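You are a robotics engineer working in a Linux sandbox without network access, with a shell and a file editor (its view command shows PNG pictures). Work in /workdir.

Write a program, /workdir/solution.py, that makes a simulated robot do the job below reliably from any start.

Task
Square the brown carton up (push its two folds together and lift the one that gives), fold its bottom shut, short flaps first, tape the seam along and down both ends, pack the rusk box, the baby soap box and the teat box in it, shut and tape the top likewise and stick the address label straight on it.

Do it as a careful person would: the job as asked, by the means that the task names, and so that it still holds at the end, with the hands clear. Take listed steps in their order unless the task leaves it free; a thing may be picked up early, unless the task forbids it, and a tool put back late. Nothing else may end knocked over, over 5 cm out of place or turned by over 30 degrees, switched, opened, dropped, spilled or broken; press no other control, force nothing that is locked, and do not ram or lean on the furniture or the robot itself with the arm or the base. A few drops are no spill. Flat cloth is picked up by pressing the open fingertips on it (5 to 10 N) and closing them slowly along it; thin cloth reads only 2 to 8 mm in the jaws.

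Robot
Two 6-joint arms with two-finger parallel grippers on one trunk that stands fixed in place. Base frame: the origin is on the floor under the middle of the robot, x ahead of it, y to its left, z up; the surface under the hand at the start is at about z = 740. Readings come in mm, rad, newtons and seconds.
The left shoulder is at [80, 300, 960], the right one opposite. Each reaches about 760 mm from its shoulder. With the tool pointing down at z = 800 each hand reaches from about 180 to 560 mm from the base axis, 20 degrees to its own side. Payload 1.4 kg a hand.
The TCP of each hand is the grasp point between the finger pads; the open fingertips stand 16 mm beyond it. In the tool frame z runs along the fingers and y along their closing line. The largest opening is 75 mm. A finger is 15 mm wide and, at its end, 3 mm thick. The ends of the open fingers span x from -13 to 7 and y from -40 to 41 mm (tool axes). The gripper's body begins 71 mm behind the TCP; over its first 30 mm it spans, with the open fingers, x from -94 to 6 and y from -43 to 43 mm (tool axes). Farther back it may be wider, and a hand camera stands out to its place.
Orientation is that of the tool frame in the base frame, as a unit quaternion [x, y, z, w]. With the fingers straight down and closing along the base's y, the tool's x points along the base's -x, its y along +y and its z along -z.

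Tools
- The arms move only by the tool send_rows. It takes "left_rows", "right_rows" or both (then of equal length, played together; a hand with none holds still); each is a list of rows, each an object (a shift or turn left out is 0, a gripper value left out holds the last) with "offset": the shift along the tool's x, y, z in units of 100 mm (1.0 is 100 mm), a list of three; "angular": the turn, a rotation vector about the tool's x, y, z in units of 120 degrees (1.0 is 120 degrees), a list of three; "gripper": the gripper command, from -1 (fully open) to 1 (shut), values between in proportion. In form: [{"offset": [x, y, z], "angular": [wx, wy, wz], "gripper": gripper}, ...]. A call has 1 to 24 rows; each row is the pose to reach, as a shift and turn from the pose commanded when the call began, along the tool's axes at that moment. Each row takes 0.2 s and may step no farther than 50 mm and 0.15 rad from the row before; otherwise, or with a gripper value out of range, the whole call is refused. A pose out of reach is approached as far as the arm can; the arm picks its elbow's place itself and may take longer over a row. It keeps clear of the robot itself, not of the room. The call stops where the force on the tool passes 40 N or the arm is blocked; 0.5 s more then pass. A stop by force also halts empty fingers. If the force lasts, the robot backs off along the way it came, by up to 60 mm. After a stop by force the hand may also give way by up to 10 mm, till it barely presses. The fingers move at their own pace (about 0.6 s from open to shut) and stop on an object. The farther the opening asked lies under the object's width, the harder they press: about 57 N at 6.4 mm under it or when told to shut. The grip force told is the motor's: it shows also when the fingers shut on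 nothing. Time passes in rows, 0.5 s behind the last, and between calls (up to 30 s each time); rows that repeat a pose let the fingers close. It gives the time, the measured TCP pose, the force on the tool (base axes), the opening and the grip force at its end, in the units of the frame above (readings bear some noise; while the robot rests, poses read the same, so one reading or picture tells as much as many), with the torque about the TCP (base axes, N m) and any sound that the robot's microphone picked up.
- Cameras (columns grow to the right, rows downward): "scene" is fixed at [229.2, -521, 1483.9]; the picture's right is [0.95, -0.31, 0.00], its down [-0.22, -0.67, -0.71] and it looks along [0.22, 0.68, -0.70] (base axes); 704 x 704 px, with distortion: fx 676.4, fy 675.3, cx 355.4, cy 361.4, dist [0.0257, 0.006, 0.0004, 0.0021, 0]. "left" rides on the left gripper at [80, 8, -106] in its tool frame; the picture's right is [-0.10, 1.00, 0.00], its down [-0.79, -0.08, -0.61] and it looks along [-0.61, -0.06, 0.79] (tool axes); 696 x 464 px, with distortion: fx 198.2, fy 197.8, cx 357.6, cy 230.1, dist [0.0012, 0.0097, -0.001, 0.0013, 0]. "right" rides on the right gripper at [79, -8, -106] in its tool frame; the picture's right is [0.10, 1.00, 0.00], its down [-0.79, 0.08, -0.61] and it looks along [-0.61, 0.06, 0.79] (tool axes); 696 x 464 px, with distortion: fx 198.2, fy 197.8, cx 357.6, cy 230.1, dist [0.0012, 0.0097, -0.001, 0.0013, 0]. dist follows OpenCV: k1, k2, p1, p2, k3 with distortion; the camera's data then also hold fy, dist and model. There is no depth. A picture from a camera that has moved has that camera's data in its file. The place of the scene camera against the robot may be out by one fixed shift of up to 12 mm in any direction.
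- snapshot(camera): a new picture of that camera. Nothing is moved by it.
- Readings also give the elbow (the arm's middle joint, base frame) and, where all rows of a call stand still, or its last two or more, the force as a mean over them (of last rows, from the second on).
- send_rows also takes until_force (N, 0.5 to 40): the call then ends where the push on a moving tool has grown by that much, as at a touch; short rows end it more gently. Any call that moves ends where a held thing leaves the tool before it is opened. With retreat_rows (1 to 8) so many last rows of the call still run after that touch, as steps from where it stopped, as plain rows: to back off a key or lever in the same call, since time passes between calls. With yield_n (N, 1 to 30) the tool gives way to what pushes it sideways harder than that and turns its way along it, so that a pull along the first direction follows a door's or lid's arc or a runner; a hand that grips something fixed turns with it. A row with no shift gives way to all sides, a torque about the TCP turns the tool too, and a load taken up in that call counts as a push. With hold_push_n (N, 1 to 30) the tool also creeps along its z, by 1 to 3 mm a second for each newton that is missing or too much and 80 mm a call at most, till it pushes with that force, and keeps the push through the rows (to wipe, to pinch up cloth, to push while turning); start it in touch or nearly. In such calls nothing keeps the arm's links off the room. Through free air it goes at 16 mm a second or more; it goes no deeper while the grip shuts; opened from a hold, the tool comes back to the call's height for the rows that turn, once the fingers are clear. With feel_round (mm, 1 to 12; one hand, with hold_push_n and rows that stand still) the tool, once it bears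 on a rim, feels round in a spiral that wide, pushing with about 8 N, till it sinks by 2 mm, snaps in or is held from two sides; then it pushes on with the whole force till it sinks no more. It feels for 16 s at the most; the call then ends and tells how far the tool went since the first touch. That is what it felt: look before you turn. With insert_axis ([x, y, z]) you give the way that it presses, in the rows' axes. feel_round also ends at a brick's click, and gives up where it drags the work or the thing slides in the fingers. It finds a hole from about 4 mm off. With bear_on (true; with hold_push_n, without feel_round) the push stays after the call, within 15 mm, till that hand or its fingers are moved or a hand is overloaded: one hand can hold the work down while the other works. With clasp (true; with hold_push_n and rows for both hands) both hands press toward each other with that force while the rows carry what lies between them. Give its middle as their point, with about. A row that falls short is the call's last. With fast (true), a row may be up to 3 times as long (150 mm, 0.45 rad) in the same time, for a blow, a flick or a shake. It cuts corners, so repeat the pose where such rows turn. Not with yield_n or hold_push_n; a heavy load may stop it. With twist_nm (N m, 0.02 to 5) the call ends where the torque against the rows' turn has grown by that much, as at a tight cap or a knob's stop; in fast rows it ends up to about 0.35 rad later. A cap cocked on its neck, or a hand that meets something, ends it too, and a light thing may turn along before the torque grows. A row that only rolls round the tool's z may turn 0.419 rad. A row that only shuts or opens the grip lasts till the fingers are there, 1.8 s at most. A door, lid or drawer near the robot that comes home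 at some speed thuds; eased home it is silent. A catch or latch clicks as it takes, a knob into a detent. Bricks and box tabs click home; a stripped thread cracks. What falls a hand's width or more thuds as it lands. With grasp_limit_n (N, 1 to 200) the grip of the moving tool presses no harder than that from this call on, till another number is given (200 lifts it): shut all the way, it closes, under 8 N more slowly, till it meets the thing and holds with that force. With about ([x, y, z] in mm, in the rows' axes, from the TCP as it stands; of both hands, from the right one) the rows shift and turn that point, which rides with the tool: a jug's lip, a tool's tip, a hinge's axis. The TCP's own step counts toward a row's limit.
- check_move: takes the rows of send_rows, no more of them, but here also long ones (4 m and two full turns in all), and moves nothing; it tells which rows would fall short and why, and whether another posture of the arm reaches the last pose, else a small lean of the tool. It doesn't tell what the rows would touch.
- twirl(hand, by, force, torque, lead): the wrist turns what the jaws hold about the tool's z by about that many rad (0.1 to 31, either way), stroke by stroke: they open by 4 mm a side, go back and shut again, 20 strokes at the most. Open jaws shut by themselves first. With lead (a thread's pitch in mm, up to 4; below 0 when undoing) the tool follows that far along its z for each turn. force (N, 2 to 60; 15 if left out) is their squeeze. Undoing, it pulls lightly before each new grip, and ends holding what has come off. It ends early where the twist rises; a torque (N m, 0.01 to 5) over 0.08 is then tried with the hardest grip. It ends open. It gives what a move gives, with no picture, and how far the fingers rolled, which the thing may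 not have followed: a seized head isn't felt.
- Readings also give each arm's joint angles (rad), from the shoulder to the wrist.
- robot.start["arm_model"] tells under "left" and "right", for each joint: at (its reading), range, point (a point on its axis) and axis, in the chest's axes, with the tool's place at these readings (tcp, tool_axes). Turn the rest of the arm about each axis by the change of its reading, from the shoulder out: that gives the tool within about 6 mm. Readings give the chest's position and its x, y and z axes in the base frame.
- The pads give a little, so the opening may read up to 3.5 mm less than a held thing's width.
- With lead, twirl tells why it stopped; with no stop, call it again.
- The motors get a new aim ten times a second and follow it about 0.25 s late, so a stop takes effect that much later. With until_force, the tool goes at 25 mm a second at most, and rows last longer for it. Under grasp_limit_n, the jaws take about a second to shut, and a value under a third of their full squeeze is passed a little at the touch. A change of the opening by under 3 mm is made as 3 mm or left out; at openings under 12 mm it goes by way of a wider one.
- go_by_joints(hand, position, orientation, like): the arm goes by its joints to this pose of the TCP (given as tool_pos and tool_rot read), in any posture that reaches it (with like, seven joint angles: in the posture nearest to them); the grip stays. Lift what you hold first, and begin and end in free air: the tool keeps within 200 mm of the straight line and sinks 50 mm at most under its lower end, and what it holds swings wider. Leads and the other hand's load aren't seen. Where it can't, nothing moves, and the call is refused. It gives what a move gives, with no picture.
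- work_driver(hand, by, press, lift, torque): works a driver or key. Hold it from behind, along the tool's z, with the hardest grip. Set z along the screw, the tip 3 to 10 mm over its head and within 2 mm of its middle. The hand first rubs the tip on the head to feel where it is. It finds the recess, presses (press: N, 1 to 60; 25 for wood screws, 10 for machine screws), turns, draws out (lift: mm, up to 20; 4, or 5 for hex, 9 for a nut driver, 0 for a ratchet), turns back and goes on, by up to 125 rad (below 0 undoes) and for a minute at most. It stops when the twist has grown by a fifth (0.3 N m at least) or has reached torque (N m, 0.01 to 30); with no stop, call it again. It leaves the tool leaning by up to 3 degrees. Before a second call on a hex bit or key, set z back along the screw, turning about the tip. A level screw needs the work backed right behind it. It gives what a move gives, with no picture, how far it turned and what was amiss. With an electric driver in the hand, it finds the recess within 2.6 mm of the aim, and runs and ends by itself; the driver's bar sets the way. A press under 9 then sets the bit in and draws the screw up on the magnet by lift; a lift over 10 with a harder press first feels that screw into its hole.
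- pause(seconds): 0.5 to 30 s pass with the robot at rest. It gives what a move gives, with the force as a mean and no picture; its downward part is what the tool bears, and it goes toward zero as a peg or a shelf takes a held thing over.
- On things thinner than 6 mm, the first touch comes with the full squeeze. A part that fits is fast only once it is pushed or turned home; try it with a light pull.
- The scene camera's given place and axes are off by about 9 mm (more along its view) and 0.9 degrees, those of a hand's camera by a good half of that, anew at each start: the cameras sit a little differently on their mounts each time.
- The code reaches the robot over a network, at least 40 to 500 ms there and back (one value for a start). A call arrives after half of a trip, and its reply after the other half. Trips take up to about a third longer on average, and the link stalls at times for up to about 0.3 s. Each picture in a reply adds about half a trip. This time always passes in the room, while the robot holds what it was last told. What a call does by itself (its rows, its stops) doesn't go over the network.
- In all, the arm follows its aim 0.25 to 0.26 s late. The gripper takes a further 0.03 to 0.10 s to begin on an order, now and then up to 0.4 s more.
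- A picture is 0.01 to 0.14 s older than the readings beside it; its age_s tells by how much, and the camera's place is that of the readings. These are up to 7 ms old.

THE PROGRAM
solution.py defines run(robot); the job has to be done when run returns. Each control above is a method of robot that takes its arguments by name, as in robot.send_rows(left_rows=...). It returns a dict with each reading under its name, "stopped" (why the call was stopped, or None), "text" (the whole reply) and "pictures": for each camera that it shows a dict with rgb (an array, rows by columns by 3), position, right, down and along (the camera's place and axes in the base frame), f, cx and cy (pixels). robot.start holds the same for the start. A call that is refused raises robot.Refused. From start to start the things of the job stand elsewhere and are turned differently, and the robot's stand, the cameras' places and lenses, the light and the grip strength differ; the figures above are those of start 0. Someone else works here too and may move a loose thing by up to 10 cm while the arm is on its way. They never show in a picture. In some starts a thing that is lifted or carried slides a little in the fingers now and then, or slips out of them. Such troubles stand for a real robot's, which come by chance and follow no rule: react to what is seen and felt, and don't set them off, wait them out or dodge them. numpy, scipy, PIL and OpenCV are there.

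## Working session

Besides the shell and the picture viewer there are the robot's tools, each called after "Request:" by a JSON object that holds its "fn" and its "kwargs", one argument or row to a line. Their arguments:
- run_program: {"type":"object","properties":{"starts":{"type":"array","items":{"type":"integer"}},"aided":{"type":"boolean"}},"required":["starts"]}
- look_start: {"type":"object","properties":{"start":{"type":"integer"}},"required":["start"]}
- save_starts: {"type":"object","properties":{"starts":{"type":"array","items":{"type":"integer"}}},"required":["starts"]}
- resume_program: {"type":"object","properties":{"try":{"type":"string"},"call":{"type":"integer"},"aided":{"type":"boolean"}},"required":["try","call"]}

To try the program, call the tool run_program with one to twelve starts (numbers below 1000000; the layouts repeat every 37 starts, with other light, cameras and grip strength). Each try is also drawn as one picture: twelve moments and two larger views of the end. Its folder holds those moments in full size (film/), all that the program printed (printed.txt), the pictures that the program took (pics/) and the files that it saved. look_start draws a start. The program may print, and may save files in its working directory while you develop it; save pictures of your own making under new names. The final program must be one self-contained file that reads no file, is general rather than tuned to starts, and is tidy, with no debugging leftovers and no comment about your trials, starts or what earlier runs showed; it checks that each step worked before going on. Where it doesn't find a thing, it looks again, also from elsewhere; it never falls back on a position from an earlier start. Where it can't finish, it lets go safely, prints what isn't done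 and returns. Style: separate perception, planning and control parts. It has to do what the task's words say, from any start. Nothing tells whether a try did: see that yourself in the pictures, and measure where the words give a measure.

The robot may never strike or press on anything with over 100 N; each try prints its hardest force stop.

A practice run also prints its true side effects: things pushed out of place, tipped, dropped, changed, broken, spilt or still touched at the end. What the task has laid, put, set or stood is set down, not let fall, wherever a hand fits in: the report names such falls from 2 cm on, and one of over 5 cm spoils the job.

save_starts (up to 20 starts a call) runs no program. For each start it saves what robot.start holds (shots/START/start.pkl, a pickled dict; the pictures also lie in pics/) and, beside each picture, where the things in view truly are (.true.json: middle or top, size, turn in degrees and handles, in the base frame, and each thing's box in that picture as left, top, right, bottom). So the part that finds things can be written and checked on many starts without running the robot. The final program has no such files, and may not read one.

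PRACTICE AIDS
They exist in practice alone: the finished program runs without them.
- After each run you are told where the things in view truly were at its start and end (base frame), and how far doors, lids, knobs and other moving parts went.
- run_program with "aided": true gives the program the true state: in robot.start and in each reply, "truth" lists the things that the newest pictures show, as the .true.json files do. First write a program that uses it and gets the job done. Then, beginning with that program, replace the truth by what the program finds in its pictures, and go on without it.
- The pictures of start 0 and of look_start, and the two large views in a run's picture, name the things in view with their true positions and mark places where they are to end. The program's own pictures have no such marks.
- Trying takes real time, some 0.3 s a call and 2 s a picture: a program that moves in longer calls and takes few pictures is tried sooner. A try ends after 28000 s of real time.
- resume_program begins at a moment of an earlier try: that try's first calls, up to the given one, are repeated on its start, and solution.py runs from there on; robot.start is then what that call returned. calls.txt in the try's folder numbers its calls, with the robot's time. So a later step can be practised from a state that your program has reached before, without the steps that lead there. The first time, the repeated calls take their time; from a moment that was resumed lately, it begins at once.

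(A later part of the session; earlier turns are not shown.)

```bash
cd /workdir && cat src/g_job.py
```

```text
# ---------------------------------------------------- the steps of the job

class Job:
    def __init__(self, robot):
        self.room = Room()
        self.arms = Arms(robot, self.room)
        self.eyes = Eyes(self.arms)

    def approach(self, hand, name, standoff, jaws, spread=LOOSE):
        """Takes a hand near a thing and looks again from there, since the thing may have been moved meanwhile."""
        for _ in range(3):
            before = self.eyes.pose_of(name)
            self.arms.travel(hand, standoff(), jaws)
            if near(before, self.eyes.find(name, hand, spread, here=True), 15, 0.15):
                self.arms.travel(hand, standoff(), jaws)
                return
        raise Trouble(f"the {name} does not stay in its place")

    def reach_for(self, hand, name, grip, back, jaws, spread=LOOSE):
        """Brings a hand along its fingers to the pose grip() at a thing; where the thing is gone by then, it begins anew."""
        last = np.eye(4)
        for _ in range(3):
            self.approach(hand, name, lambda: eased(hand, backed(grip(), back)), jaws, spread)
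            standoff, T = self.arms.aim[hand], grip()
            self.arms.line(hand, T, step=12)
            if near(last, T, 8, 0.08) or self.eyes.is_in_place(name, hand, spread):
                return T
            self.arms.line(hand, standoff, step=12)
            last = T
        raise Trouble(f"the {name} does not stay in its place")

    def shut_on(self, hand, what, width, tolerance, **options):
        self.arms.grip(hand, 0, **options)
        if not DRY and abs(self.arms.opening[hand] - width) > tolerance:
            raise Trouble(f"the jaws did not get the {what}")

    def raise_fold(self, F, angles, effort=1.0):
        """Leads the right fold along its arc; tells how far the fingertips lag behind, in the axes of F."""
        arms, way = self.arms, [fold_lift(F, deg) for deg in angles]
        arms.line(RIGHT, [arms.leaning(RIGHT, T, [(effort * fold_load(F, deg), tip_of(T))]) for deg, T in zip(angles, way)], step=7)
        fold_note(self, F, angles[-1])
        return (tip_of(way[-1]) - tip_of(arms.read[RIGHT])) @ F[:3, :3] * (not DRY)

    def open_folds(self, F):
        """Pushes the folds together and lifts the right one till the layers part; tells where the carton proved to be."""
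        arms = self.arms
        F = raised(F, arms.feel_down(RIGHT, fold_lift(F, 0, 14, -1)) * (not DRY) + 1)
        log('table', F[2, 3])
        for height, effort in ((-2, 1.2), (-4, 1.2), (0, 1.2), (-6, 1.3), (-2, 1.4), (2, 1.3)):
            G = raised(F, height)
            arms.settle(RIGHT, fold_lift(G, 2, 10))
            lag = self.raise_fold(G, (2,), effort)
            if lag[1] > -26:
                G = G @ pose(-Y * (lag[1] + 7))
                if self.raise_fold(G, (2, 10, 20), effort)[1] > -22 and -15 < self.raise_fold(G, (28, 36), effort)[1] < 3:
                    return G
                arms.line(RIGHT, [fold_lift(G, deg) for deg in (20, 10, 4)], step=8)
            arms.line(RIGHT, fold_lift(G, 2, 14), step=8)
        raise Trouble("the carton does not open")

    def bar_left_fold(self, F):
        """Sets the left fingertips against the fold, first nudging the flat carton away from the feeder; tells its place."""
        arms = self.arms
        arms.travel(LEFT, eased(LEFT, fold_stop(F, 10, 50, 0)), jaws=0)
        F = raised(F, arms.feel_down(LEFT, fold_stop(F, 10, 0, 0)) * (not DRY))
        log('table', F[2, 3])
        arms.line(LEFT, [fold_stop(F, 10, 2, 0), fold_stop(F, -max(self.feeder_overlap(), 8), 2, 0)], step=6)
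        F = F @ pose(Y * (F[:3, 1] @ (tip_of(arms.read[LEFT]) - tip_of(fold_stop(F, 0, 0, 0)))))
        fold_note(self, F, 0)
        stop = fold_stop(F, 3, 0)
        arms.line(LEFT, [fold_stop(F, 5, 8, 0), fold_stop(F, 4, 10), raised(stop, -2)], step=6)
        arms.line(LEFT, arms.leaning(LEFT, stop, [(F[:3, :3] @ (0, -8, -11), tip_of(stop))]), step=6)
        return raised(F, TABLE - F[2, 3])

    def feeder_overlap(self):
        """How far the flat carton has to go from the feeder for the left hand to lean between them."""
        aside = app(inv(footing(self.room.carton)), self.room.things["feeder"][0][:3, 3])[1]
        return np.clip(92 + HALF_LENGTH + FEEDER[1] / 2 - aside, 0, 27)

    def square_up(self):
        """Opens the flat carton and bends it on beyond square, since it springs back."""
        arms, carton = self.arms, self.room.carton
        arms.travel(LEFT, eased(LEFT, fold_stop(footing(carton), 10, 50, 0)), jaws=0)
        self.approach(RIGHT, "carton", lambda: fold_lift(footing(carton), 0, 14 + self.feeder_overlap(), 80), 0)
        F = self.open_folds(self.bar_left_fold(footing(carton)))
        self.raise_fold(F, (45, 55, 70))
        if self.raise_fold(F, (78, 86))[2] > 9:
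            raise Trouble("the fold slipped from the fingers")
        arms.line(LEFT, [fold_stop(F, 3, 8), fold_stop(F, 30, 70), eased(LEFT, fold_stop(F, 170, 170))], step=20)
        self.raise_fold(F, (93, 100))
        self.raise_fold(F, (112, 124, 138))
        self.raise_fold(F, (124, 112, 100, 90), 0.3)
        arms.line(RIGHT, fold_lift(F, 90, 25, 50), step=12)
        carton.pose, carton.skew = lying_pose(F, 82), 8.0
        fold_note(self, F, 90)
        arms.park(RIGHT)
        self.eyes.find("carton", LEFT, LYING)
        if abs(carton.skew) > 22:
            raise Trouble("the carton does not stay square")

    def stand_on_top(self):
        """Lifts the lying carton by a bottom flap and stands it on its open top."""
        arms, carton = self.arms, self.room.carton
        self.reach_for(LEFT, "carton", lambda: roof_hook(carton.squared_about("far long"), 0), 45, 50, LYING)
        start, end = carton.squared_about("far long"), carton_pose(*WORK_SPOTS[True], True)
        arms.line(LEFT, [roof_hook(start, deg) for deg in (TIPPED / 2, TIPPED)], jaws=16, step=10)
        self.shut_on(LEFT, "flap", CARD, 2.3)
        way = [aloft(between(tipped(start, TIPPED), end, f), 15) for f in np.linspace(0, 1, 7)] + [end]
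        arms.line(LEFT, [roof_pinch(C) for C in way], step=12, turn=0.08)
        carton.pose = end @ inv(start) @ carton.pose
        note(self, "down")
        arms.grip(LEFT, 40)
        arms.line(LEFT, backed(roof_pinch(end), 45), step=12)
        note(self, "stood")

    def carry(self, goal):
        """Takes the standing carton by both short flaps, pulls it square and sets it down, keeping hold."""
        arms, carton = self.arms, self.room.carton
        self.reach_for(RIGHT, "carton", lambda: far_short_pinch(carton.squared_about("far short"), 0), 45, 50, OPEN)
        self.shut_on(RIGHT, "flap", CARD, 2.3)
        if not carton.other_end_open:
            arms.line(RIGHT, [far_short_pinch(between(carton.pose, goal, f), 0) for f in np.linspace(0, 1, 6)], step=12, turn=0.07)
            carton.pose = goal
            note(self, "dragged")
            self.eyes.find("carton", LEFT, OPEN)
        self.pinch(LEFT, near_short_pinch(carton.squared_about("near short"), 0))
        note(self, "pinched")
        way = [raised(between(carton.pose, goal, f), 8) for f in np.linspace(0, 1, 6)] + [goal]
        tilts = np.linspace(0, 10, len(way))
        arms.lines({LEFT: [near_short_pinch(C, -tilt) for C, tilt in zip(way, tilts)],
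                    RIGHT: [far_short_pinch(C, tilt) for C, tilt in zip(way, tilts)]}, step=12, turn=0.07)
        carton.pose, carton.skew = goal, 0.0
        note(self, "carried", "carried")

    def pinch(self, hand, T, opening=50):
        """Takes a flap between the jaws."""
        self.arms.travel(hand, eased(hand, backed(T, 45)), jaws=opening)
        self.arms.line(hand, T, step=12)
        self.shut_on(hand, "flap", CARD, 2.3)

    def push_flap(self, hand, side, push, angles, held_at):
        """One hand pushes a flap over while the other steadies the carton by its pinch."""
        arms, C, holder = self.arms, self.room.carton.pose, OTHER[hand]
        for deg in angles:
            given = (tip_of(arms.read[holder]) - tip_of(held_at)) * (1, 1, 0) * (not DRY)
            T = moved(push(C, deg), given)
            (force, _), = load = flap_load(C, side, deg, T)
            miss = arms.servo(hand, T, load, along={holder: arms.leaning(holder, held_at, [(-force * (1, 1, 0), tip_of(held_at))])})
            note(self, f"{side} {deg} miss {miss:.0f}", deg == angles[-1] and side.replace(" ", "_"))
            if miss > 15 and not DRY:
                raise Trouble(f"the {side} flap does not give")
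        self.room.carton.flaps[side] = min(deg, 90)

    def fold_short_flaps(self):
        """Begins with both short flaps in the jaws, and ends with the far one held down."""
        arms, C = self.arms, self.room.carton.pose
        arms.line(LEFT, near_short_fork(C, -5), jaws=FORK, step=5)
        self.push_flap(LEFT, "near short", near_short_fork, (16, 32, 48, 64, 80), far_short_pinch(C, 10))
        arms.bias[LEFT] *= 0
        arms.line(LEFT, near_short_push(C, 84), jaws=0, turn=0.12)
        self.push_flap(LEFT, "near short", near_short_push, (100, 130, 163), far_short_pinch(C, 10))
        arms.line(LEFT, [near_short_push(C, deg) for deg in (140, 115, 90, 60)], step=12, turn=0.1)
        self.pinch(LEFT, long_pinch(C, "far long", 0))
        note(self, "pinched")
        arms.line(RIGHT, far_short_fork(C, 8), jaws=FORK, step=5)
        self.push_flap(RIGHT, "far short", far_short_fork, (20, 36, 54, 72, 90), long_pinch(C, "far long", 0))

    def roll_long_flap(self, side, angles):
        """Turns the pinched flap about its hinge."""
        self.arms.line(LEFT, [long_pinch(self.room.carton.pose, side, deg) for deg in angles], turn=0.08)
        self.room.carton.flaps[side] = angles[-1]
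        note(self, f"{side} {angles[-1]}")

    def leave_long_flap(self, side):
        carton = self.room.carton
        self.arms.grip(LEFT, 14)
        self.arms.line(LEFT, backed(long_pinch(carton.pose, side, carton.flaps[side]), 40), step=12)
        note(self, "left it", side.replace(" ", "_"))

    def press(self, hand, T, force, **pace):
        self.arms.line(hand, self.arms.leaning(hand, T, [(-Z * force, tip_of(T))]), **{"step": 8, **pace})

    def fold_long_flaps(self):
        """Begins with the far long flap in the left jaws, and leaves both long flaps ajar over the short ones."""
        arms, carton = self.arms, self.room.carton
        C = carton.pose
        arms.bias[LEFT] *= 0
        self.roll_long_flap("far long", (15, 30, 45, 58))
        T = far_short_fork(C, 90)
        arms.line(RIGHT, [raised(T, 12), moved(T, Z * 45 - C[:3, 1] * 15), moved(T, Z * 70 - C[:3, 1] * 20)], step=12)
        self.roll_long_flap("far long", (72,))
        arms.travel(RIGHT, far_long_press(C, 72, 30), jaws=0)
        self.press(RIGHT, far_long_press(C, 72), 6)
        note(self, "pressed")
        self.leave_long_flap("far long")
        self.press(RIGHT, far_long_press(C, 90), 10)
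        carton.flaps["far long"] = 90
        self.pinch(LEFT, long_pinch(C, "near long", 0))
        note(self, "pinched")
        self.roll_long_flap("near long", (15, 30))
        self.roll_long_flap("near long", (45, 60, 80))
        self.roll_long_flap("near long", (60, SPRUNG))
        self.leave_long_flap("near long")
        arms.line(RIGHT, [far_long_press(C, deg) for deg in (75, 60, 45)] + [far_long_press(C, 45, 45)], step=10)
        carton.flaps["far long"] = 45

    def hold_seam(self):
        """Presses both long flaps shut with the left fingertips."""
        arms, carton = self.arms, self.room.carton
        arms.park(RIGHT)
        self.approach(LEFT, "carton", lambda: raised(seam_hold(carton.pose, SPRUNG)[0], 40), 75, AJAR)
        for deg in (SPRUNG, 50, 62, 75, 90):
            T, opening = seam_hold(carton.pose, deg)
            self.press(LEFT, T, 13 * sind(deg) * (deg > SPRUNG), jaws=opening)
            note(self, f"landing {deg}")
        carton.flaps.update({"near long": 90, "far long": 90})
        note(self, "held", "held")

    def grasp_gun(self, grip):
        T = self.reach_for(RIGHT, "gun", lambda: self.eyes.pose_of("gun") @ grip, 85, 60)
        self.shut_on(RIGHT, "tape gun", 22, 4)
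        return T

    def move_gun(self, goal):
        """Carries the tape gun by the end of its handle; tells where it lay."""
        arms = self.arms
        start, end = self.grasp_gun(GUN_CARRY_GRIP), goal @ GUN_CARRY_GRIP
        arms.line(RIGHT, [raised(start, 30), raised(end, 30)], step=15, turn=0.1)
        arms.line(RIGHT, end, step=5)
        arms.grip(RIGHT, 50)
        arms.line(RIGHT, raised(end, 80))
        self.room.place("gun", goal)
        return start @ inv(GUN_CARRY_GRIP)

    def take_gun(self):
        T = self.grasp_gun(GUN_WORK_GRIP)
        self.room.take_out("gun")
        self.arms.load[RIGHT] = gun_balls(GUN_WORK_GRIP)
        self.arms.line(RIGHT, raised(T, 120), step=15)

    def lay_gun_down(self):
        arms, T = self.arms, GUN_REST @ GUN_WORK_GRIP
        arms.travel(RIGHT, raised(T, 80))
        arms.line(RIGHT, [raised(T, 20), T], step=8)
        arms.grip(RIGHT, 50)
        arms.load[RIGHT] = np.zeros((0, 4))
        arms.line(RIGHT, raised(T, 80))
        self.room.place("gun", GUN_REST)

    def gun_aim(self, roller, nose, force=np.zeros(3)):
        """The right hand's aim for a roller that exerts this force; both in the carton's frame."""
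        C = self.room.carton.pose
        G = gun_at(C, roller + self.gun_offset, nose)
        loads = [(Z * GUN_WEIGHT, app(G, GUN_CENTRE)), (C[:3, :3] @ force, app(G, ROLLER))]
        return self.arms.leaning(RIGHT, G @ GUN_WORK_GRIP, loads)

    def roller_place(self):
        return app(inv(self.room.carton.pose) @ self.arms.read[RIGHT] @ inv(GUN_WORK_GRIP), ROLLER)

    def roll_tape(self, stops):
        """Rolls from stop to stop; each reading corrects the surface's place and the pull that the tape needs."""
        for start, stop in zip(stops, stops[1:]):
            aims = []
            for s in np.linspace(start, stop, 2 + int(abs(stop - start) / 12))[1:]:
                roller, normal, ahead = seam_path(s)
                aims.append(self.gun_aim(roller, seam_nose(s), self.pull * ahead - seam_pressure(s) * normal))
            self.arms.line(RIGHT, aims, step=7, turn=0.1)
            error = (self.roller_place() - roller - self.gun_offset) * (not DRY)
            self.pull = np.clip(self.pull - 0.12 * error @ ahead, -2, 3)
            if max(abs(normal)) > 0.99:
                self.gun_offset = np.clip(self.gun_offset + 0.7 * (error @ normal) * normal, -18, 18)
            gun_note(self, f"s{stop} e{error @ ahead:.0f},{error @ normal:.0f} p{self.pull:.1f}")

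    def roll_over_edge(self):
        """Goes on till the roller sinks at the seam's end, which tells where the wall is."""
        level = self.roller_place()[2]
        for s in range(106, 150, 7):
            self.arms.line(RIGHT, self.gun_aim(np.array([-s, 0, TOP + ROLLER_RADIUS]), seam_nose(s), -self.pull * X - 4.5 * Z), step=7, turn=0.1)
            x, _, z = self.roller_place()
            gun_note(self, f"edge {s}")
            if z < level - 6 or DRY and s > 120:
                self.gun_offset[0] = x + END + ROLLER_RADIUS * np.sqrt(1 - np.clip(1 - (level - z) / ROLLER_RADIUS, 0, 1) ** 2)
                return
        raise Trouble("the tape gun does not get over the carton's edge")

    def tape_seam(self):
        arms, C = self.arms, self.room.carton.pose
        self.gun_offset, self.pull = Z * 8, 0.0
        first, last = seam_path(-TAPE_RUN)[0], seam_path(TAPE_RUN)[0]
        arms.travel(RIGHT, self.gun_aim(first + 30 * X, 20))
        arms.line(RIGHT, self.gun_aim(first + 10 * X, 20), step=7)
        self.roll_tape((-TAPE_RUN, -TAPE_RUN, -160, -140, -128, -118, -105, -80, -40))
        arms.line(LEFT, raised(seam_hold(C)[0], 50), step=10)
        arms.travel(LEFT, side_hold(C, 30), jaws=0)
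        self.press(LEFT, side_hold(C), 12)
        note(self, "side")
        self.roll_tape((-40, 20, 70, 96))
        self.roll_over_edge()
        self.roll_tape((132, 140, 152, 166, TAPE_RUN))
        arms.heard.clear()
        arms.line(RIGHT, [self.gun_aim(last + shift, -55) for shift in ((-22, -5, 15), (-45, -55, 110))], step=12)
        if not DRY and not any("snap" in sound for sound in arms.heard):
            raise Trouble("the tape did not part")
        arms.line(LEFT, side_hold(C, 40), step=10)

    def tumble(self, way, axle):
        """Clasps the carton between the fingertips, at both ends of an axle across it, and takes it along way(its pose)."""
        arms, carton, slack = self.arms, self.room.carton, 0.0
        normals = {hand: SIDE[hand] * Y for hand in HANDS}

        def best_touch(hand):
            C, n = carton.pose, normals[hand]
            touches = [inv(C) @ wall_touch(app(C, axle + n * (HALF_WIDTH + CARD)), C[:3, :3] @ n, lean, slant)
                       for lean in range(-70, 71, 7) for slant in (36, 45, 54)]
            return max(touches, key=lambda T: arms.margin(hand, [C @ moved(T, 20 * n)] + [D @ T for D in way(C)],
                                                          ignore=(*CARTON_PARTS, "other arm")))

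        def aim(hand, C, out, push=0):
            T = C @ moved(touches[hand], normals[hand] * out)
            return arms.leaning(hand, T, [(-push * C[:3, :3] @ normals[hand], tip_of(T))])

        for _ in range(3):
            before, touches = carton.pose, {hand: best_touch(hand) for hand in HANDS}
            for hand in HANDS[::-1]:
                self.approach(hand, "carton", lambda: aim(hand, carton.pose, 20), 0, SHUT)
            if near(before, carton.pose, 12, 0.1):
                break
        arms.lines({hand: aim(hand, carton.pose, 2) for hand in HANDS}, step=8)
        for C in [carton.pose] * 2 + way(carton.pose):
            arms.lines({hand: aim(hand, C, slack, 9) for hand in HANDS}, step=10, turn=0.1)
            beyond = np.mean([normals[hand] @ (tip_of(inv(C) @ arms.read[hand]) - tip_of(touches[hand])) for hand in HANDS])
            slack += 0.7 * (beyond - slack) * (not DRY)
            carton.pose = C
            note(self, f"clasp {beyond:.0f}"); tumble_note(self, C)
            if slack < -14:
                raise Trouble("the carton is not between the hands")
        arms.lines({hand: aim(hand, C, slack + 2) for hand in HANDS}, step=4)
        arms.lines({hand: aim(hand, C, 22) for hand in HANDS}, step=10)

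    def turn_onto_wall(self):
        """The first quarter turn, onto the far short wall."""
        spot = PACK_SPOT, PACK_HEADING
        turn = [tumbled(*spot, height, deg) for height, deg in ((185, 30), (180, 60), (END + 22, 90), (END - 3, 90))]
        self.tumble(lambda C: [raised(C, 20), between(raised(C, 20), tumbled(*spot, 185, 15), 0.6)] + turn, -10 * Z)
        self.room.carton.pose = tumbled(*spot, END, 90)
        self.eyes.find("carton", RIGHT, SHUT)

    def turn_upright(self):
        """The second quarter turn, onto the taped bottom."""
        spot = PACK_SPOT, PACK_HEADING
        turn = [tumbled(*spot, height, deg) for height, deg in ((END + 20, 90), (145, 120), (125, 150), (78, 180), (TOP - 1, 180))]
        self.tumble(lambda C: [raised(C, 12)] + turn, -28 * Z)
        self.room.carton = Carton(carton_pose(*spot, False), False)
        self.arms.park(RIGHT)
        self.eyes.find("carton", LEFT, OPEN)

    def pick(self, name):
        arms, size, box = self.arms, GOODS[name], self.eyes.pose_of(name)
        grip = max((pose((0, 0, 0), rot(Z, turn)) @ box_grip(size) for turn in (0, 180)),
                   key=lambda T: arms.margin(LEFT, [box @ T, raised(box @ T, 80)], 75, ignore=(name, "table")))
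        T = self.reach_for(LEFT, name, lambda: self.eyes.pose_of(name) @ grip, 80, 75)
        self.shut_on(LEFT, name, size[1] - 1, 4, grasp_limit_n=10)
        self.room.take_out(name)
        corners = np.array([(x, y, -1) for x in (-1, 0, 1) for y in (-1, 1)]) * size / 2
        arms.load[LEFT] = np.c_[app(inv(box_grip(size)), corners), np.zeros(6)]
        arms.line(LEFT, eased(LEFT, raised(T, 80)), step=14)
        note(self, "pinched " + name, "held_" + name[:4], "left")

    def stow(self, name):
        """Sets the held box down in the carton."""
        arms, carton, way = self.arms, self.room.carton, stowing_way(name)
        self.reach_for(LEFT, "carton", lambda: eased(LEFT, carton.pose @ way[0]), 42, None, OPEN)
        way = [arms.aim[LEFT]] + [eased(LEFT, carton.pose @ T) for T in way[1:]]
        arms.line(LEFT, way[1:-1], step=15)
        arms.line(LEFT, way[-1], step=8)
        note(self, "down", name.split()[0], "left")
        arms.grip(LEFT, GOODS[name][1] + 7)
        arms.load[LEFT] = np.zeros((0, 4))
        self.room.place(name, carton.pose @ berth(name))
        arms.line(LEFT, way[::-1] + [eased(LEFT, raised(way[0], 42))], step=15)
        self.eyes.is_in_place(name, LEFT)

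    def pack(self):
        for name in GOODS:
            self.pick(name)
            self.stow(name)
        for name in GOODS:
            self.room.take_out(name)
        self.arms.grip(LEFT, 50, grasp_limit_n=200)

    def fold_end(self):
        carton = self.room.carton
        self.arms.park(LEFT)
        self.eyes.find("carton", RIGHT, OPEN)
        self.carry(carton_pose(*WORK_SPOTS[carton.other_end_open], carton.other_end_open))
        self.fold_short_flaps()
        mark(self, "short")
        self.fold_long_flaps()

    def tape_end(self):
        self.hold_seam()
        self.take_gun()
        self.tape_seam()
        self.lay_gun_down()
        self.eyes.find("carton", LEFT, SHUT)
        for hand, line, normal in TAPE_LINES:
            self.arms.park(OTHER[hand])
            if not self.eyes.sees_tape(hand, line, normal):
                raise Trouble("the tape does not cover the seam and both ends")

    def take_label(self):
        arms = self.arms
        arms.park(RIGHT)
        self.reach_for(LEFT, "label", lambda: self.eyes.pose_of("label") @ LABEL_GRIP, 50, 36)
        L = self.eyes.pose_of("label")
        arms.grip(LEFT, 0)
        note(self, "pinched label")
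        arms.line(LEFT, [L @ pose(shift) @ LABEL_GRIP for shift in ((-30, 0, 5), (-60, 0, 40), (-70, 0, 130))], step=10)
        if not DRY and self.eyes.is_in_place("label", LEFT):
            raise Trouble("the label did not come off its feeder")
        del self.room.things["label"]
        arms.load[LEFT] = LABEL_BALLS
        note(self, "peeled", "peeled", "left")

    def stick_label(self):
        """Lays the label down from its free end; the right fingertips pin it there, then dab it on all over."""
        arms, carton = self.arms, self.room.carton
        for _ in range(2):
            self.approach(RIGHT, "carton", lambda: label_dab(carton.pose @ LABEL_SPOT @ pose(-50 * Y), 100, 60), 0, SHUT)
            S = carton.pose @ LABEL_SPOT
            arms.travel(LEFT, label_hold(S, 100))
        arms.load[LEFT] = np.zeros((0, 4))
        note(self, "above", "above", "right")
        arms.line(LEFT, [label_hold(S, height) for height in (66, 50, 30, 14, 9)], step=6)
        note(self, "laid", "laid", "right")
        arms.line(RIGHT, label_dab(S, 45, 15))
        self.press(RIGHT, label_dab(S, 45), 6)
        arms.grip(LEFT, 14)
        arms.line(LEFT, [S @ pose(shift) @ LABEL_GRIP for shift in ((-19, 0, 9), (-60, 0, 14), (-80, 0, 60))], step=6)
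        arms.park(LEFT)
        for x in (25, 0, -25, -45):
            arms.line(RIGHT, [raised(arms.read[RIGHT], 14), label_dab(S, x, 14)], jaws=50)
            self.press(RIGHT, label_dab(S, x), 7)
        arms.line(RIGHT, label_dab(S, 0, 70))
        self.room.place("stuck label", S)
        self.eyes.find("stuck label", RIGHT)

    def fetch_gun(self):
        self.gun_home = self.move_gun(GUN_REST)

    def tidy_up(self):
        self.move_gun(self.gun_home)
        self.arms.park(RIGHT)
```

```bash
cd /workdir && cat src/d_control.py src/c_room.py
```

```text
# ----------------------------------------------------------------- control

PARKED = {LEFT: pose((330, 330, 960), down(0)), RIGHT: pose((380, -380, 930), down(0))}
MOST_WIND_UP = np.array([7, 7, 5, 2.8, 2.8, 1.0]) / JOINT_STIFFNESS


class Arms:
    """Moves both arms by poses in the base frame and keeps their readings."""

    def __init__(self, robot, room):
        self.robot, self.room = robot, room
        self.calibration = {hand: Calibration(hand) for hand in HANDS}
        self.reading, self.read, self.angles, self.opening, self.heard = {}, {}, {}, {}, []
        self.adrift = set()
        self.take(robot.start)
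        self.command, self.aim = dict(self.reading), dict(self.read)
        self.bias = {hand: np.zeros(6) for hand in HANDS}
        self.load = {hand: np.zeros((0, 4)) for hand in HANDS}

    def take(self, reply):
        for hand in HANDS:
            if hand + "_tool_pos" in reply:
                self.reading[hand] = pose(reply[hand + "_tool_pos"], Rotation.from_quat(reply[hand + "_tool_rot"]).as_matrix())
                self.read[hand] = self.calibration[hand].true(self.reading[hand])
                self.angles[hand], self.opening[hand] = reply[hand + "_joint angles"], reply[hand + "_width"]
        self.heard += [line for line in reply.get("text", "").split("\n") if line.startswith("heard")]
        return reply

    def recalibrate(self, hand, calibration):
        self.calibration[hand] = calibration
        self.read[hand], self.aim[hand] = calibration.true(self.reading[hand]), calibration.true(self.command[hand])

    def rows(self, hand, path, opening):
        rows = []
        for T in path:
            step = inv(self.command[hand]) @ T
            rows.append({"offset": (step[:3, 3] / 100).tolist(), "angular": (rotvec(step[:3, :3]) / np.radians(120)).tolist()})
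            if opening is not None:
                rows[-1]["gripper"] = float(np.clip(1 - opening / 37.5, -1, 1))
        return rows

    def play(self, paths, jaws=None, **options):
        """Sends each hand through its poses, one row each, going on after a row that falls only slightly short."""
        commands = {hand: [self.calibration[hand].command(T) for T in path] for hand, path in paths.items()}
        done, count = 0, max(map(len, paths.values()))
        while done < count:
            rows = {hand + "_rows": self.rows(hand, path[done:done + 24], (jaws or {}).get(hand)) for hand, path in commands.items()}
            reply = self.take(self.robot.send_rows(**rows, **options))
            short = re.search(r"\w+ hand out of reach.*?row (\d+).*?short by ([\d.]+) mm and ([\d.]+) rad", reply["text"])
            stopped = reply["stopped"] or short and (float(short[2]) > 3 or float(short[3]) > 0.06) and short[0]
            done = min(done + (int(short[1]) if short else 24), count)
            for hand in paths:
                self.command[hand] = self.reading[hand] if stopped else commands[hand][done - 1]
                self.aim[hand] = self.read[hand] if stopped else paths[hand][done - 1]
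            if stopped or short:
                self.adrift |= set(paths)
            if stopped:
                raise Trouble(stopped)

    def regain(self, hand):
        """After a stop the commanded pose is known only roughly; an absolute move in free air makes it exact again."""
        if hand in self.adrift:
            T = self.command[hand]
            with suppress(self.robot.Refused):
                self.take(self.robot.go_by_joints(hand=hand, position=T[:3, 3].tolist(), like=list(self.angles[hand]),
                                                  orientation=Rotation.from_matrix(T[:3, :3]).as_quat().tolist()))
                self.adrift.remove(hand)

    def lines(self, goals, step=25, turn=0.12, jaws=None, **options):
        """Straight moves of one hand or both through their lists of poses."""
        goals = {hand: [self.aim[hand]] + (way if isinstance(way, list) else [way]) for hand, way in goals.items()}
        paths = {hand: [] for hand in goals}
        for i in range(1, max(map(len, goals.values()))):
            legs = {hand: (way[min(i, len(way)) - 1], way[min(i, len(way) - 1)]) for hand, way in goals.items()}
            count = 1 + int(max(max(np.divide(gap(*leg), (step, turn))) for leg in legs.values()))
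            for hand, leg in legs.items():
                paths[hand] += [between(*leg, (k + 1) / count) for k in range(count)]
        self.play(paths, jaws, **options)

    def line(self, hand, way, jaws=None, **options):
        self.lines({hand: way}, jaws={hand: jaws}, **options)

    def grip(self, hand, opening, **options):
        self.play({hand: [self.aim[hand]]}, {hand: opening}, **options)

    def clearance(self, hand, opening=0, ignore=()):
        other = OTHER[hand]
        balls = {h: np.vstack([hand_balls(max(self.opening[h], opening * (h == hand))), self.load[h]]) for h in HANDS}
        blocks = {name: b for name, b in self.room.blocks().items() if name not in ignore}
        return Clearance(hand, balls[hand], blocks, arm_balls(other, joints(other, self.read[other]), balls[other]))

    def margin(self, hand, poses, opening=0, ignore=()):
        """The least room (mm) that these poses leave to things and to the joints' limits."""
        room = self.clearance(hand, opening, ignore)([joints(hand, T) for T in poses]).min()
        return min(room, 120 * min(leeway(hand, T) for T in poses))

    def travel(self, hand, T, jaws=None, step=40, turn=0.14):
        """Takes a hand to a pose through free air, round whatever is in the way."""
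        if leeway(hand, T) < 0:
            raise Trouble(f"out of the {hand} arm's reach")
        self.regain(hand)
        if near(self.aim[hand], T, 1, 0.01):
            return
        way = plan_path(self.clearance(hand, jaws or 0), joints(hand, self.aim[hand]), joints(hand, T))
        path = []
        for a, b in zip(way, way[1:]):
            probe = tool_pose(hand, np.linspace(a, b, 11))
            count = 1 + int(10 * max(max(np.divide(gap(A, B), (step, turn))) for A, B in zip(probe, probe[1:])))
            path += [*tool_pose(hand, np.linspace(a, b, count + 1)), tool_pose(hand, b)][1:]
        self.bias[hand] = np.zeros(6)
        self.play({hand: path[:-1]}, {hand: jaws})
        self.regain(hand)

    def park(self, hand):
        self.travel(hand, PARKED[hand], jaws=0)

    def leaning(self, hand, T, loads=()):
        """The aim that puts the soft arm at T while it exerts the loads."""
        q = joints(hand, T)
        if leeway(hand, T) < -0.1:
            raise Trouble(f"out of the {hand} arm's reach")
        return tool_pose(hand, q + np.clip(wind_up(hand, q, loads) + self.bias[hand], -MOST_WIND_UP, MOST_WIND_UP))

    def servo(self, hand, T, loads=(), along=None, within=4.0, tries=2, step=6, turn=0.06):
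        """Moves to T under the expected loads and makes up for what the joints give way; tells the miss."""
        for _ in range(tries):
            self.lines({hand: self.leaning(hand, T, loads), **(along or {})}, step, turn)
            error = joints(hand, T) - joints(hand, self.read[hand])
            self.bias[hand] = np.clip(self.bias[hand] + 0.7 * error, -MOST_WIND_UP, MOST_WIND_UP)
            miss = np.linalg.norm(tip_of(T) - tip_of(self.read[hand]))
            if miss < within:
                break
        return miss

    def settle(self, hand, T):
        """Moves to T in free air and makes up for the height that the joints' friction leaves it off."""
        self.line(hand, T, step=5)
        for _ in range(3):
            miss = T[2, 3] - self.read[hand][2, 3]
            if abs(miss) > 0.7:
                self.line(hand, raised(self.aim[hand], miss))

    def feel_down(self, hand, T):
        """Presses lightly on what is thought to lie under the tool at T; tells how much higher it is."""
        for depth in (5, 10, 15):
            self.line(hand, raised(T, -depth), step=5)
            found = tip_of(self.read[hand])[2] - tip_of(T)[2]
            if found + depth > 3.5:
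                break
        return found

    def push(self, hand):
        """The force that the fingertips exert, reckoned from how far the joints trail their aims."""
        q = joints(hand, self.read[hand])
        weight = 1 / np.array([1, 1, 1, 0.15, 0.15, 0.15])
        torque = (joints(hand, self.aim[hand]) - q) * JOINT_STIFFNESS
        return np.linalg.lstsq(jacobian(hand, q, tip_of(self.read[hand])) * weight[:, None], torque * weight, rcond=None)[0]

    def picture(self, camera):
        return self.take(self.robot.snapshot(camera=camera))["pictures"][camera]
# -------------------------------------------- room model and path planning

TABLE = 740.0
HALF_LENGTH, HALF_WIDTH, HALF_HEIGHT, CARD, FLAP = 110.0, 75.0, 50.5, 3.5, 76.0
SIDES = {"near short": -X, "far short": X, "near long": -Y, "far long": Y}
CARTON_PARTS = ("carton", *SIDES)
GOODS = {"rusk box": (125, 55, 40), "baby soap box": (85, 55, 32), "teat box": (90, 48, 40)}
THINGS = (*GOODS, "label", "gun", "carton")
SIZES = {**GOODS, "gun": (307, 125, 58), "label": (114, 76, 0.2), "stuck label": (114, 76, 0.2)}
FEEDER = (118, 120, 75)


def block(T, size):
    return T, np.asarray(size, float) / 2


# The fixed parts of the workplace, in the frame of the label as it waits on its feeder.
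FITTINGS = {"instructions": block(pose((192, -256, 57), rot(Y, 28)), (6, 420, 300)),
            "worktop": block(pose((-640, 590, 0)), (640, 600, 180)),
            "corner shelf": block(pose((100, 600, 225)), (360, 420, 50)),
            "shelves": block(pose((100, 0, 900)), (360, 1800, 600))}


def flap_frame(C, side, deg, end=1):
    """A flap's frame: x along its hinge, y to its free edge, z out of its outer face."""
    n = SIDES[side]
    half, inset = (HALF_LENGTH, CARD) if n[0] else (HALF_WIDTH, 0)
    y, z = end * Z * cosd(deg) - n * sind(deg), n * cosd(deg) + end * Z * sind(deg)
    return C @ pose(n * (half + CARD / 2) + Z * end * (HALF_HEIGHT - inset), frame(z, np.cross(y, z)))


def lying_pose(F, deg):
    """The carton on its front wall, opened by deg; F lies under that wall's middle, with x toward the top."""
    return F @ pose((0, -HALF_WIDTH * cosd(deg), CARD + HALF_WIDTH * sind(deg)), frame(-X, -Y))


class Carton:
    """The erected carton: x along its length, z out of the end that is being worked on."""

    def __init__(self, T, other_end_open, skew=0.0):
        self.pose = T
        self.skew = skew        # how far the short walls are turned clockwise from square
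        self.flaps = dict.fromkeys(SIDES, 0.0)
        self.other_end_open = other_end_open

    def squared_about(self, side):
        """The pose of a square carton that shares this wall."""
        wall, turn = SIDES[side] * (HALF_LENGTH, HALF_WIDTH, 0), rot(Z, -self.skew)
        return self.pose @ (pose(wall, turn) @ pose(-wall) if "short" in side else pose(turn @ wall - wall))

    def nudged(self, change):
        """A copy with changes to its pose (six numbers), its skew and its four flaps."""
        other = Carton(nudged(self.pose, change), self.other_end_open, self.skew + change[6])
        other.flaps = {side: deg + more for (side, deg), more in zip(self.flaps.items(), change[7:])}
        return other

    def panels(self):
        """Each wall and each flap as a thin block."""
        panels = []
        for side, n in SIDES.items():
            C = self.squared_about(side)
            distance, half = (HALF_LENGTH, HALF_WIDTH) if n[0] else (HALF_WIDTH, HALF_LENGTH)
            panels.append(block(C @ pose(n * (distance + CARD / 2), frame(n, Z)), (2 * HALF_HEIGHT, 2 * half, CARD)))
            for F in flap_frame(C, side, self.flaps[side]), flap_frame(C, side, 0 if self.other_end_open else 90, -1):
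                panels.append(block(F @ pose(Y * FLAP / 2), (2 * half - 8 * abs(n[0]), FLAP, CARD)))
        return panels

    def blocks(self):
        below = FLAP if self.other_end_open else CARD
        half = HALF_LENGTH + HALF_WIDTH * abs(sind(self.skew)) + CARD, HALF_WIDTH * cosd(self.skew) + CARD, HALF_HEIGHT
        parts = {"carton": block(self.pose @ pose(-Z * below / 2), 2 * np.array(half) + Z * below)}
        for side, deg in self.flaps.items():
            width = 2 * (HALF_WIDTH if SIDES[side][0] else HALF_LENGTH)
            parts[side] = block(flap_frame(self.squared_about(side), side, deg) @ pose(Y * FLAP / 2), (width, FLAP, CARD))
        return parts


class Room:
    """What stands in the arms' way, as blocks (pose, half size) by name."""

    def __init__(self):
        self.things = {"table": block(pose((500, 0, TABLE - 50)), (2000, 2000, 100)),
                       "stand": block(pose((45, 0, 820)), (246, 866, 80)),
                       "mast": block(pose((-62, 0, 1200)), (80, 80, 700))}
        self.carton = None

    def place(self, name, T):
        self.things[name] = block(T, SIZES[name])
        if name == "label":
            self.things["feeder"] = block(T @ pose((26, 0, -38)), FEEDER)

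    def furnish(self):
        self.things.update({part: (self.things["label"][0] @ at, half) for part, (at, half) in FITTINGS.items()})

    def lay_out(self, name, F):
        """Notes a thing as it lies before the work, at the frame F on the table."""
        if name == "carton":
            self.carton = Carton(lying_pose(F, 2), True, 88)
        else:
            self.place(name, raised(F, FEEDER[2] if name == "label" else SIZES[name][2] / 2))

    def take_out(self, name):
        if name == "carton":
            self.carton = None
        for part in (name, "feeder") if name == "label" else (name,):
            self.things.pop(part, None)

    def blocks(self):
        return {**self.things, **(self.carton.blocks() if self.carton else {})}


class Clearance:
    """Distances of one arm, with what it holds, from each block and from the other arm."""

    def __init__(self, hand, tool_balls, blocks, other_arm):
        self.hand, self.tool_balls, self.other_arm = hand, tool_balls, other_arm
        self.names = [*blocks, "other arm"]
        frames = np.array([inv(T) for T, _ in blocks.values()], np.float32)
        self.axes = frames[:, :3, :3].reshape(-1, 3).T
        self.origins = frames[:, :3, 3].ravel()
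        self.halves = np.array([half for _, half in blocks.values()], np.float32).ravel()

    def __call__(self, q):
        centres, radii = arm_balls(self.hand, q, self.tool_balls)
        flat = centres.reshape(-1, 3)
        beyond = np.abs(flat.astype(np.float32) @ self.axes + self.origins) - self.halves
        a, b, c = beyond[:, 0::3], beyond[:, 1::3], beyond[:, 2::3]
        inside = np.minimum(np.maximum(np.maximum(a, b), c), 0)
        to_blocks = np.sqrt(np.maximum(a, 0) ** 2 + np.maximum(b, 0) ** 2 + np.maximum(c, 0) ** 2) + inside
        to_arm = (cdist(flat, self.other_arm[0][0]) - self.other_arm[1]).min(1) - 10
        return (np.c_[to_blocks, to_arm].reshape(len(centres), len(radii), -1) - radii[:, None]).min(1)


JOINT_WEIGHT = np.array([450, 450, 380, 240, 180, 110.0])       # mm of motion per rad


def stride(hand, A, B):
    return np.linalg.norm((joints(hand, A) - joints(hand, B)) * JOINT_WEIGHT)


def plan_path(clearance, start, goal, keep=22.0, tries=500):
    """Joint waypoints from start to goal that keep 'keep' mm from everything, less near the ends."""
    ends = np.array([start, goal])
    at_ends = clearance(ends) - 1.5

    def length(a, b):
        return np.linalg.norm((a - b) * JOINT_WEIGHT, axis=-1)

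    def free(a, b):
        line = np.linspace(a, b, int(length(a, b) / 18) + 2)
        need = np.minimum(keep, (at_ends[:, None] + 0.12 * length(line, ends[:, None])[..., None]).min(0))
        return all((clearance(line[i::4]) >= need[i::4]).all() for i in range(min(4, len(line))))

    if free(start, goal):
        return [start, goal]
    random = np.random.default_rng(0)
    trees = [[[start]], [[goal]]]
    for i in range(tries):
        grown, met = trees[i % 2], trees[1 - i % 2]
        aim = start + (goal - start) * random.random() + random.normal(size=6) * (60 + i / 2) / JOINT_WEIGHT
        aim = np.clip(aim, np.minimum(ends.min(0), EASY_LOW - 0.1), np.maximum(ends.max(0), EASY_HIGH + 0.1))
        branch = min(grown, key=lambda path: length(path[-1], aim))
        step = branch[-1] + (aim - branch[-1]) * min(1, random.uniform(40, 200) / length(branch[-1], aim))
        if not free(branch[-1], step):
            continue
        grown.append(branch + [step])
        nearest = min(met, key=lambda path: length(path[-1], step))
        if free(step, nearest[-1]):
            path = grown[-1] + nearest[::-1]
            return shortened(path[::-1] if i % 2 else path, free)
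    raise Trouble(f"no free way for the {clearance.hand} arm")


def shortened(path, free):
    kept, i = [path[0]], 0
    while i < len(path) - 1:
        i = next(j for j in range(len(path) - 1, i, -1) if j == i + 1 or free(path[i], path[j]))
        kept.append(path[i])
    return kept
```

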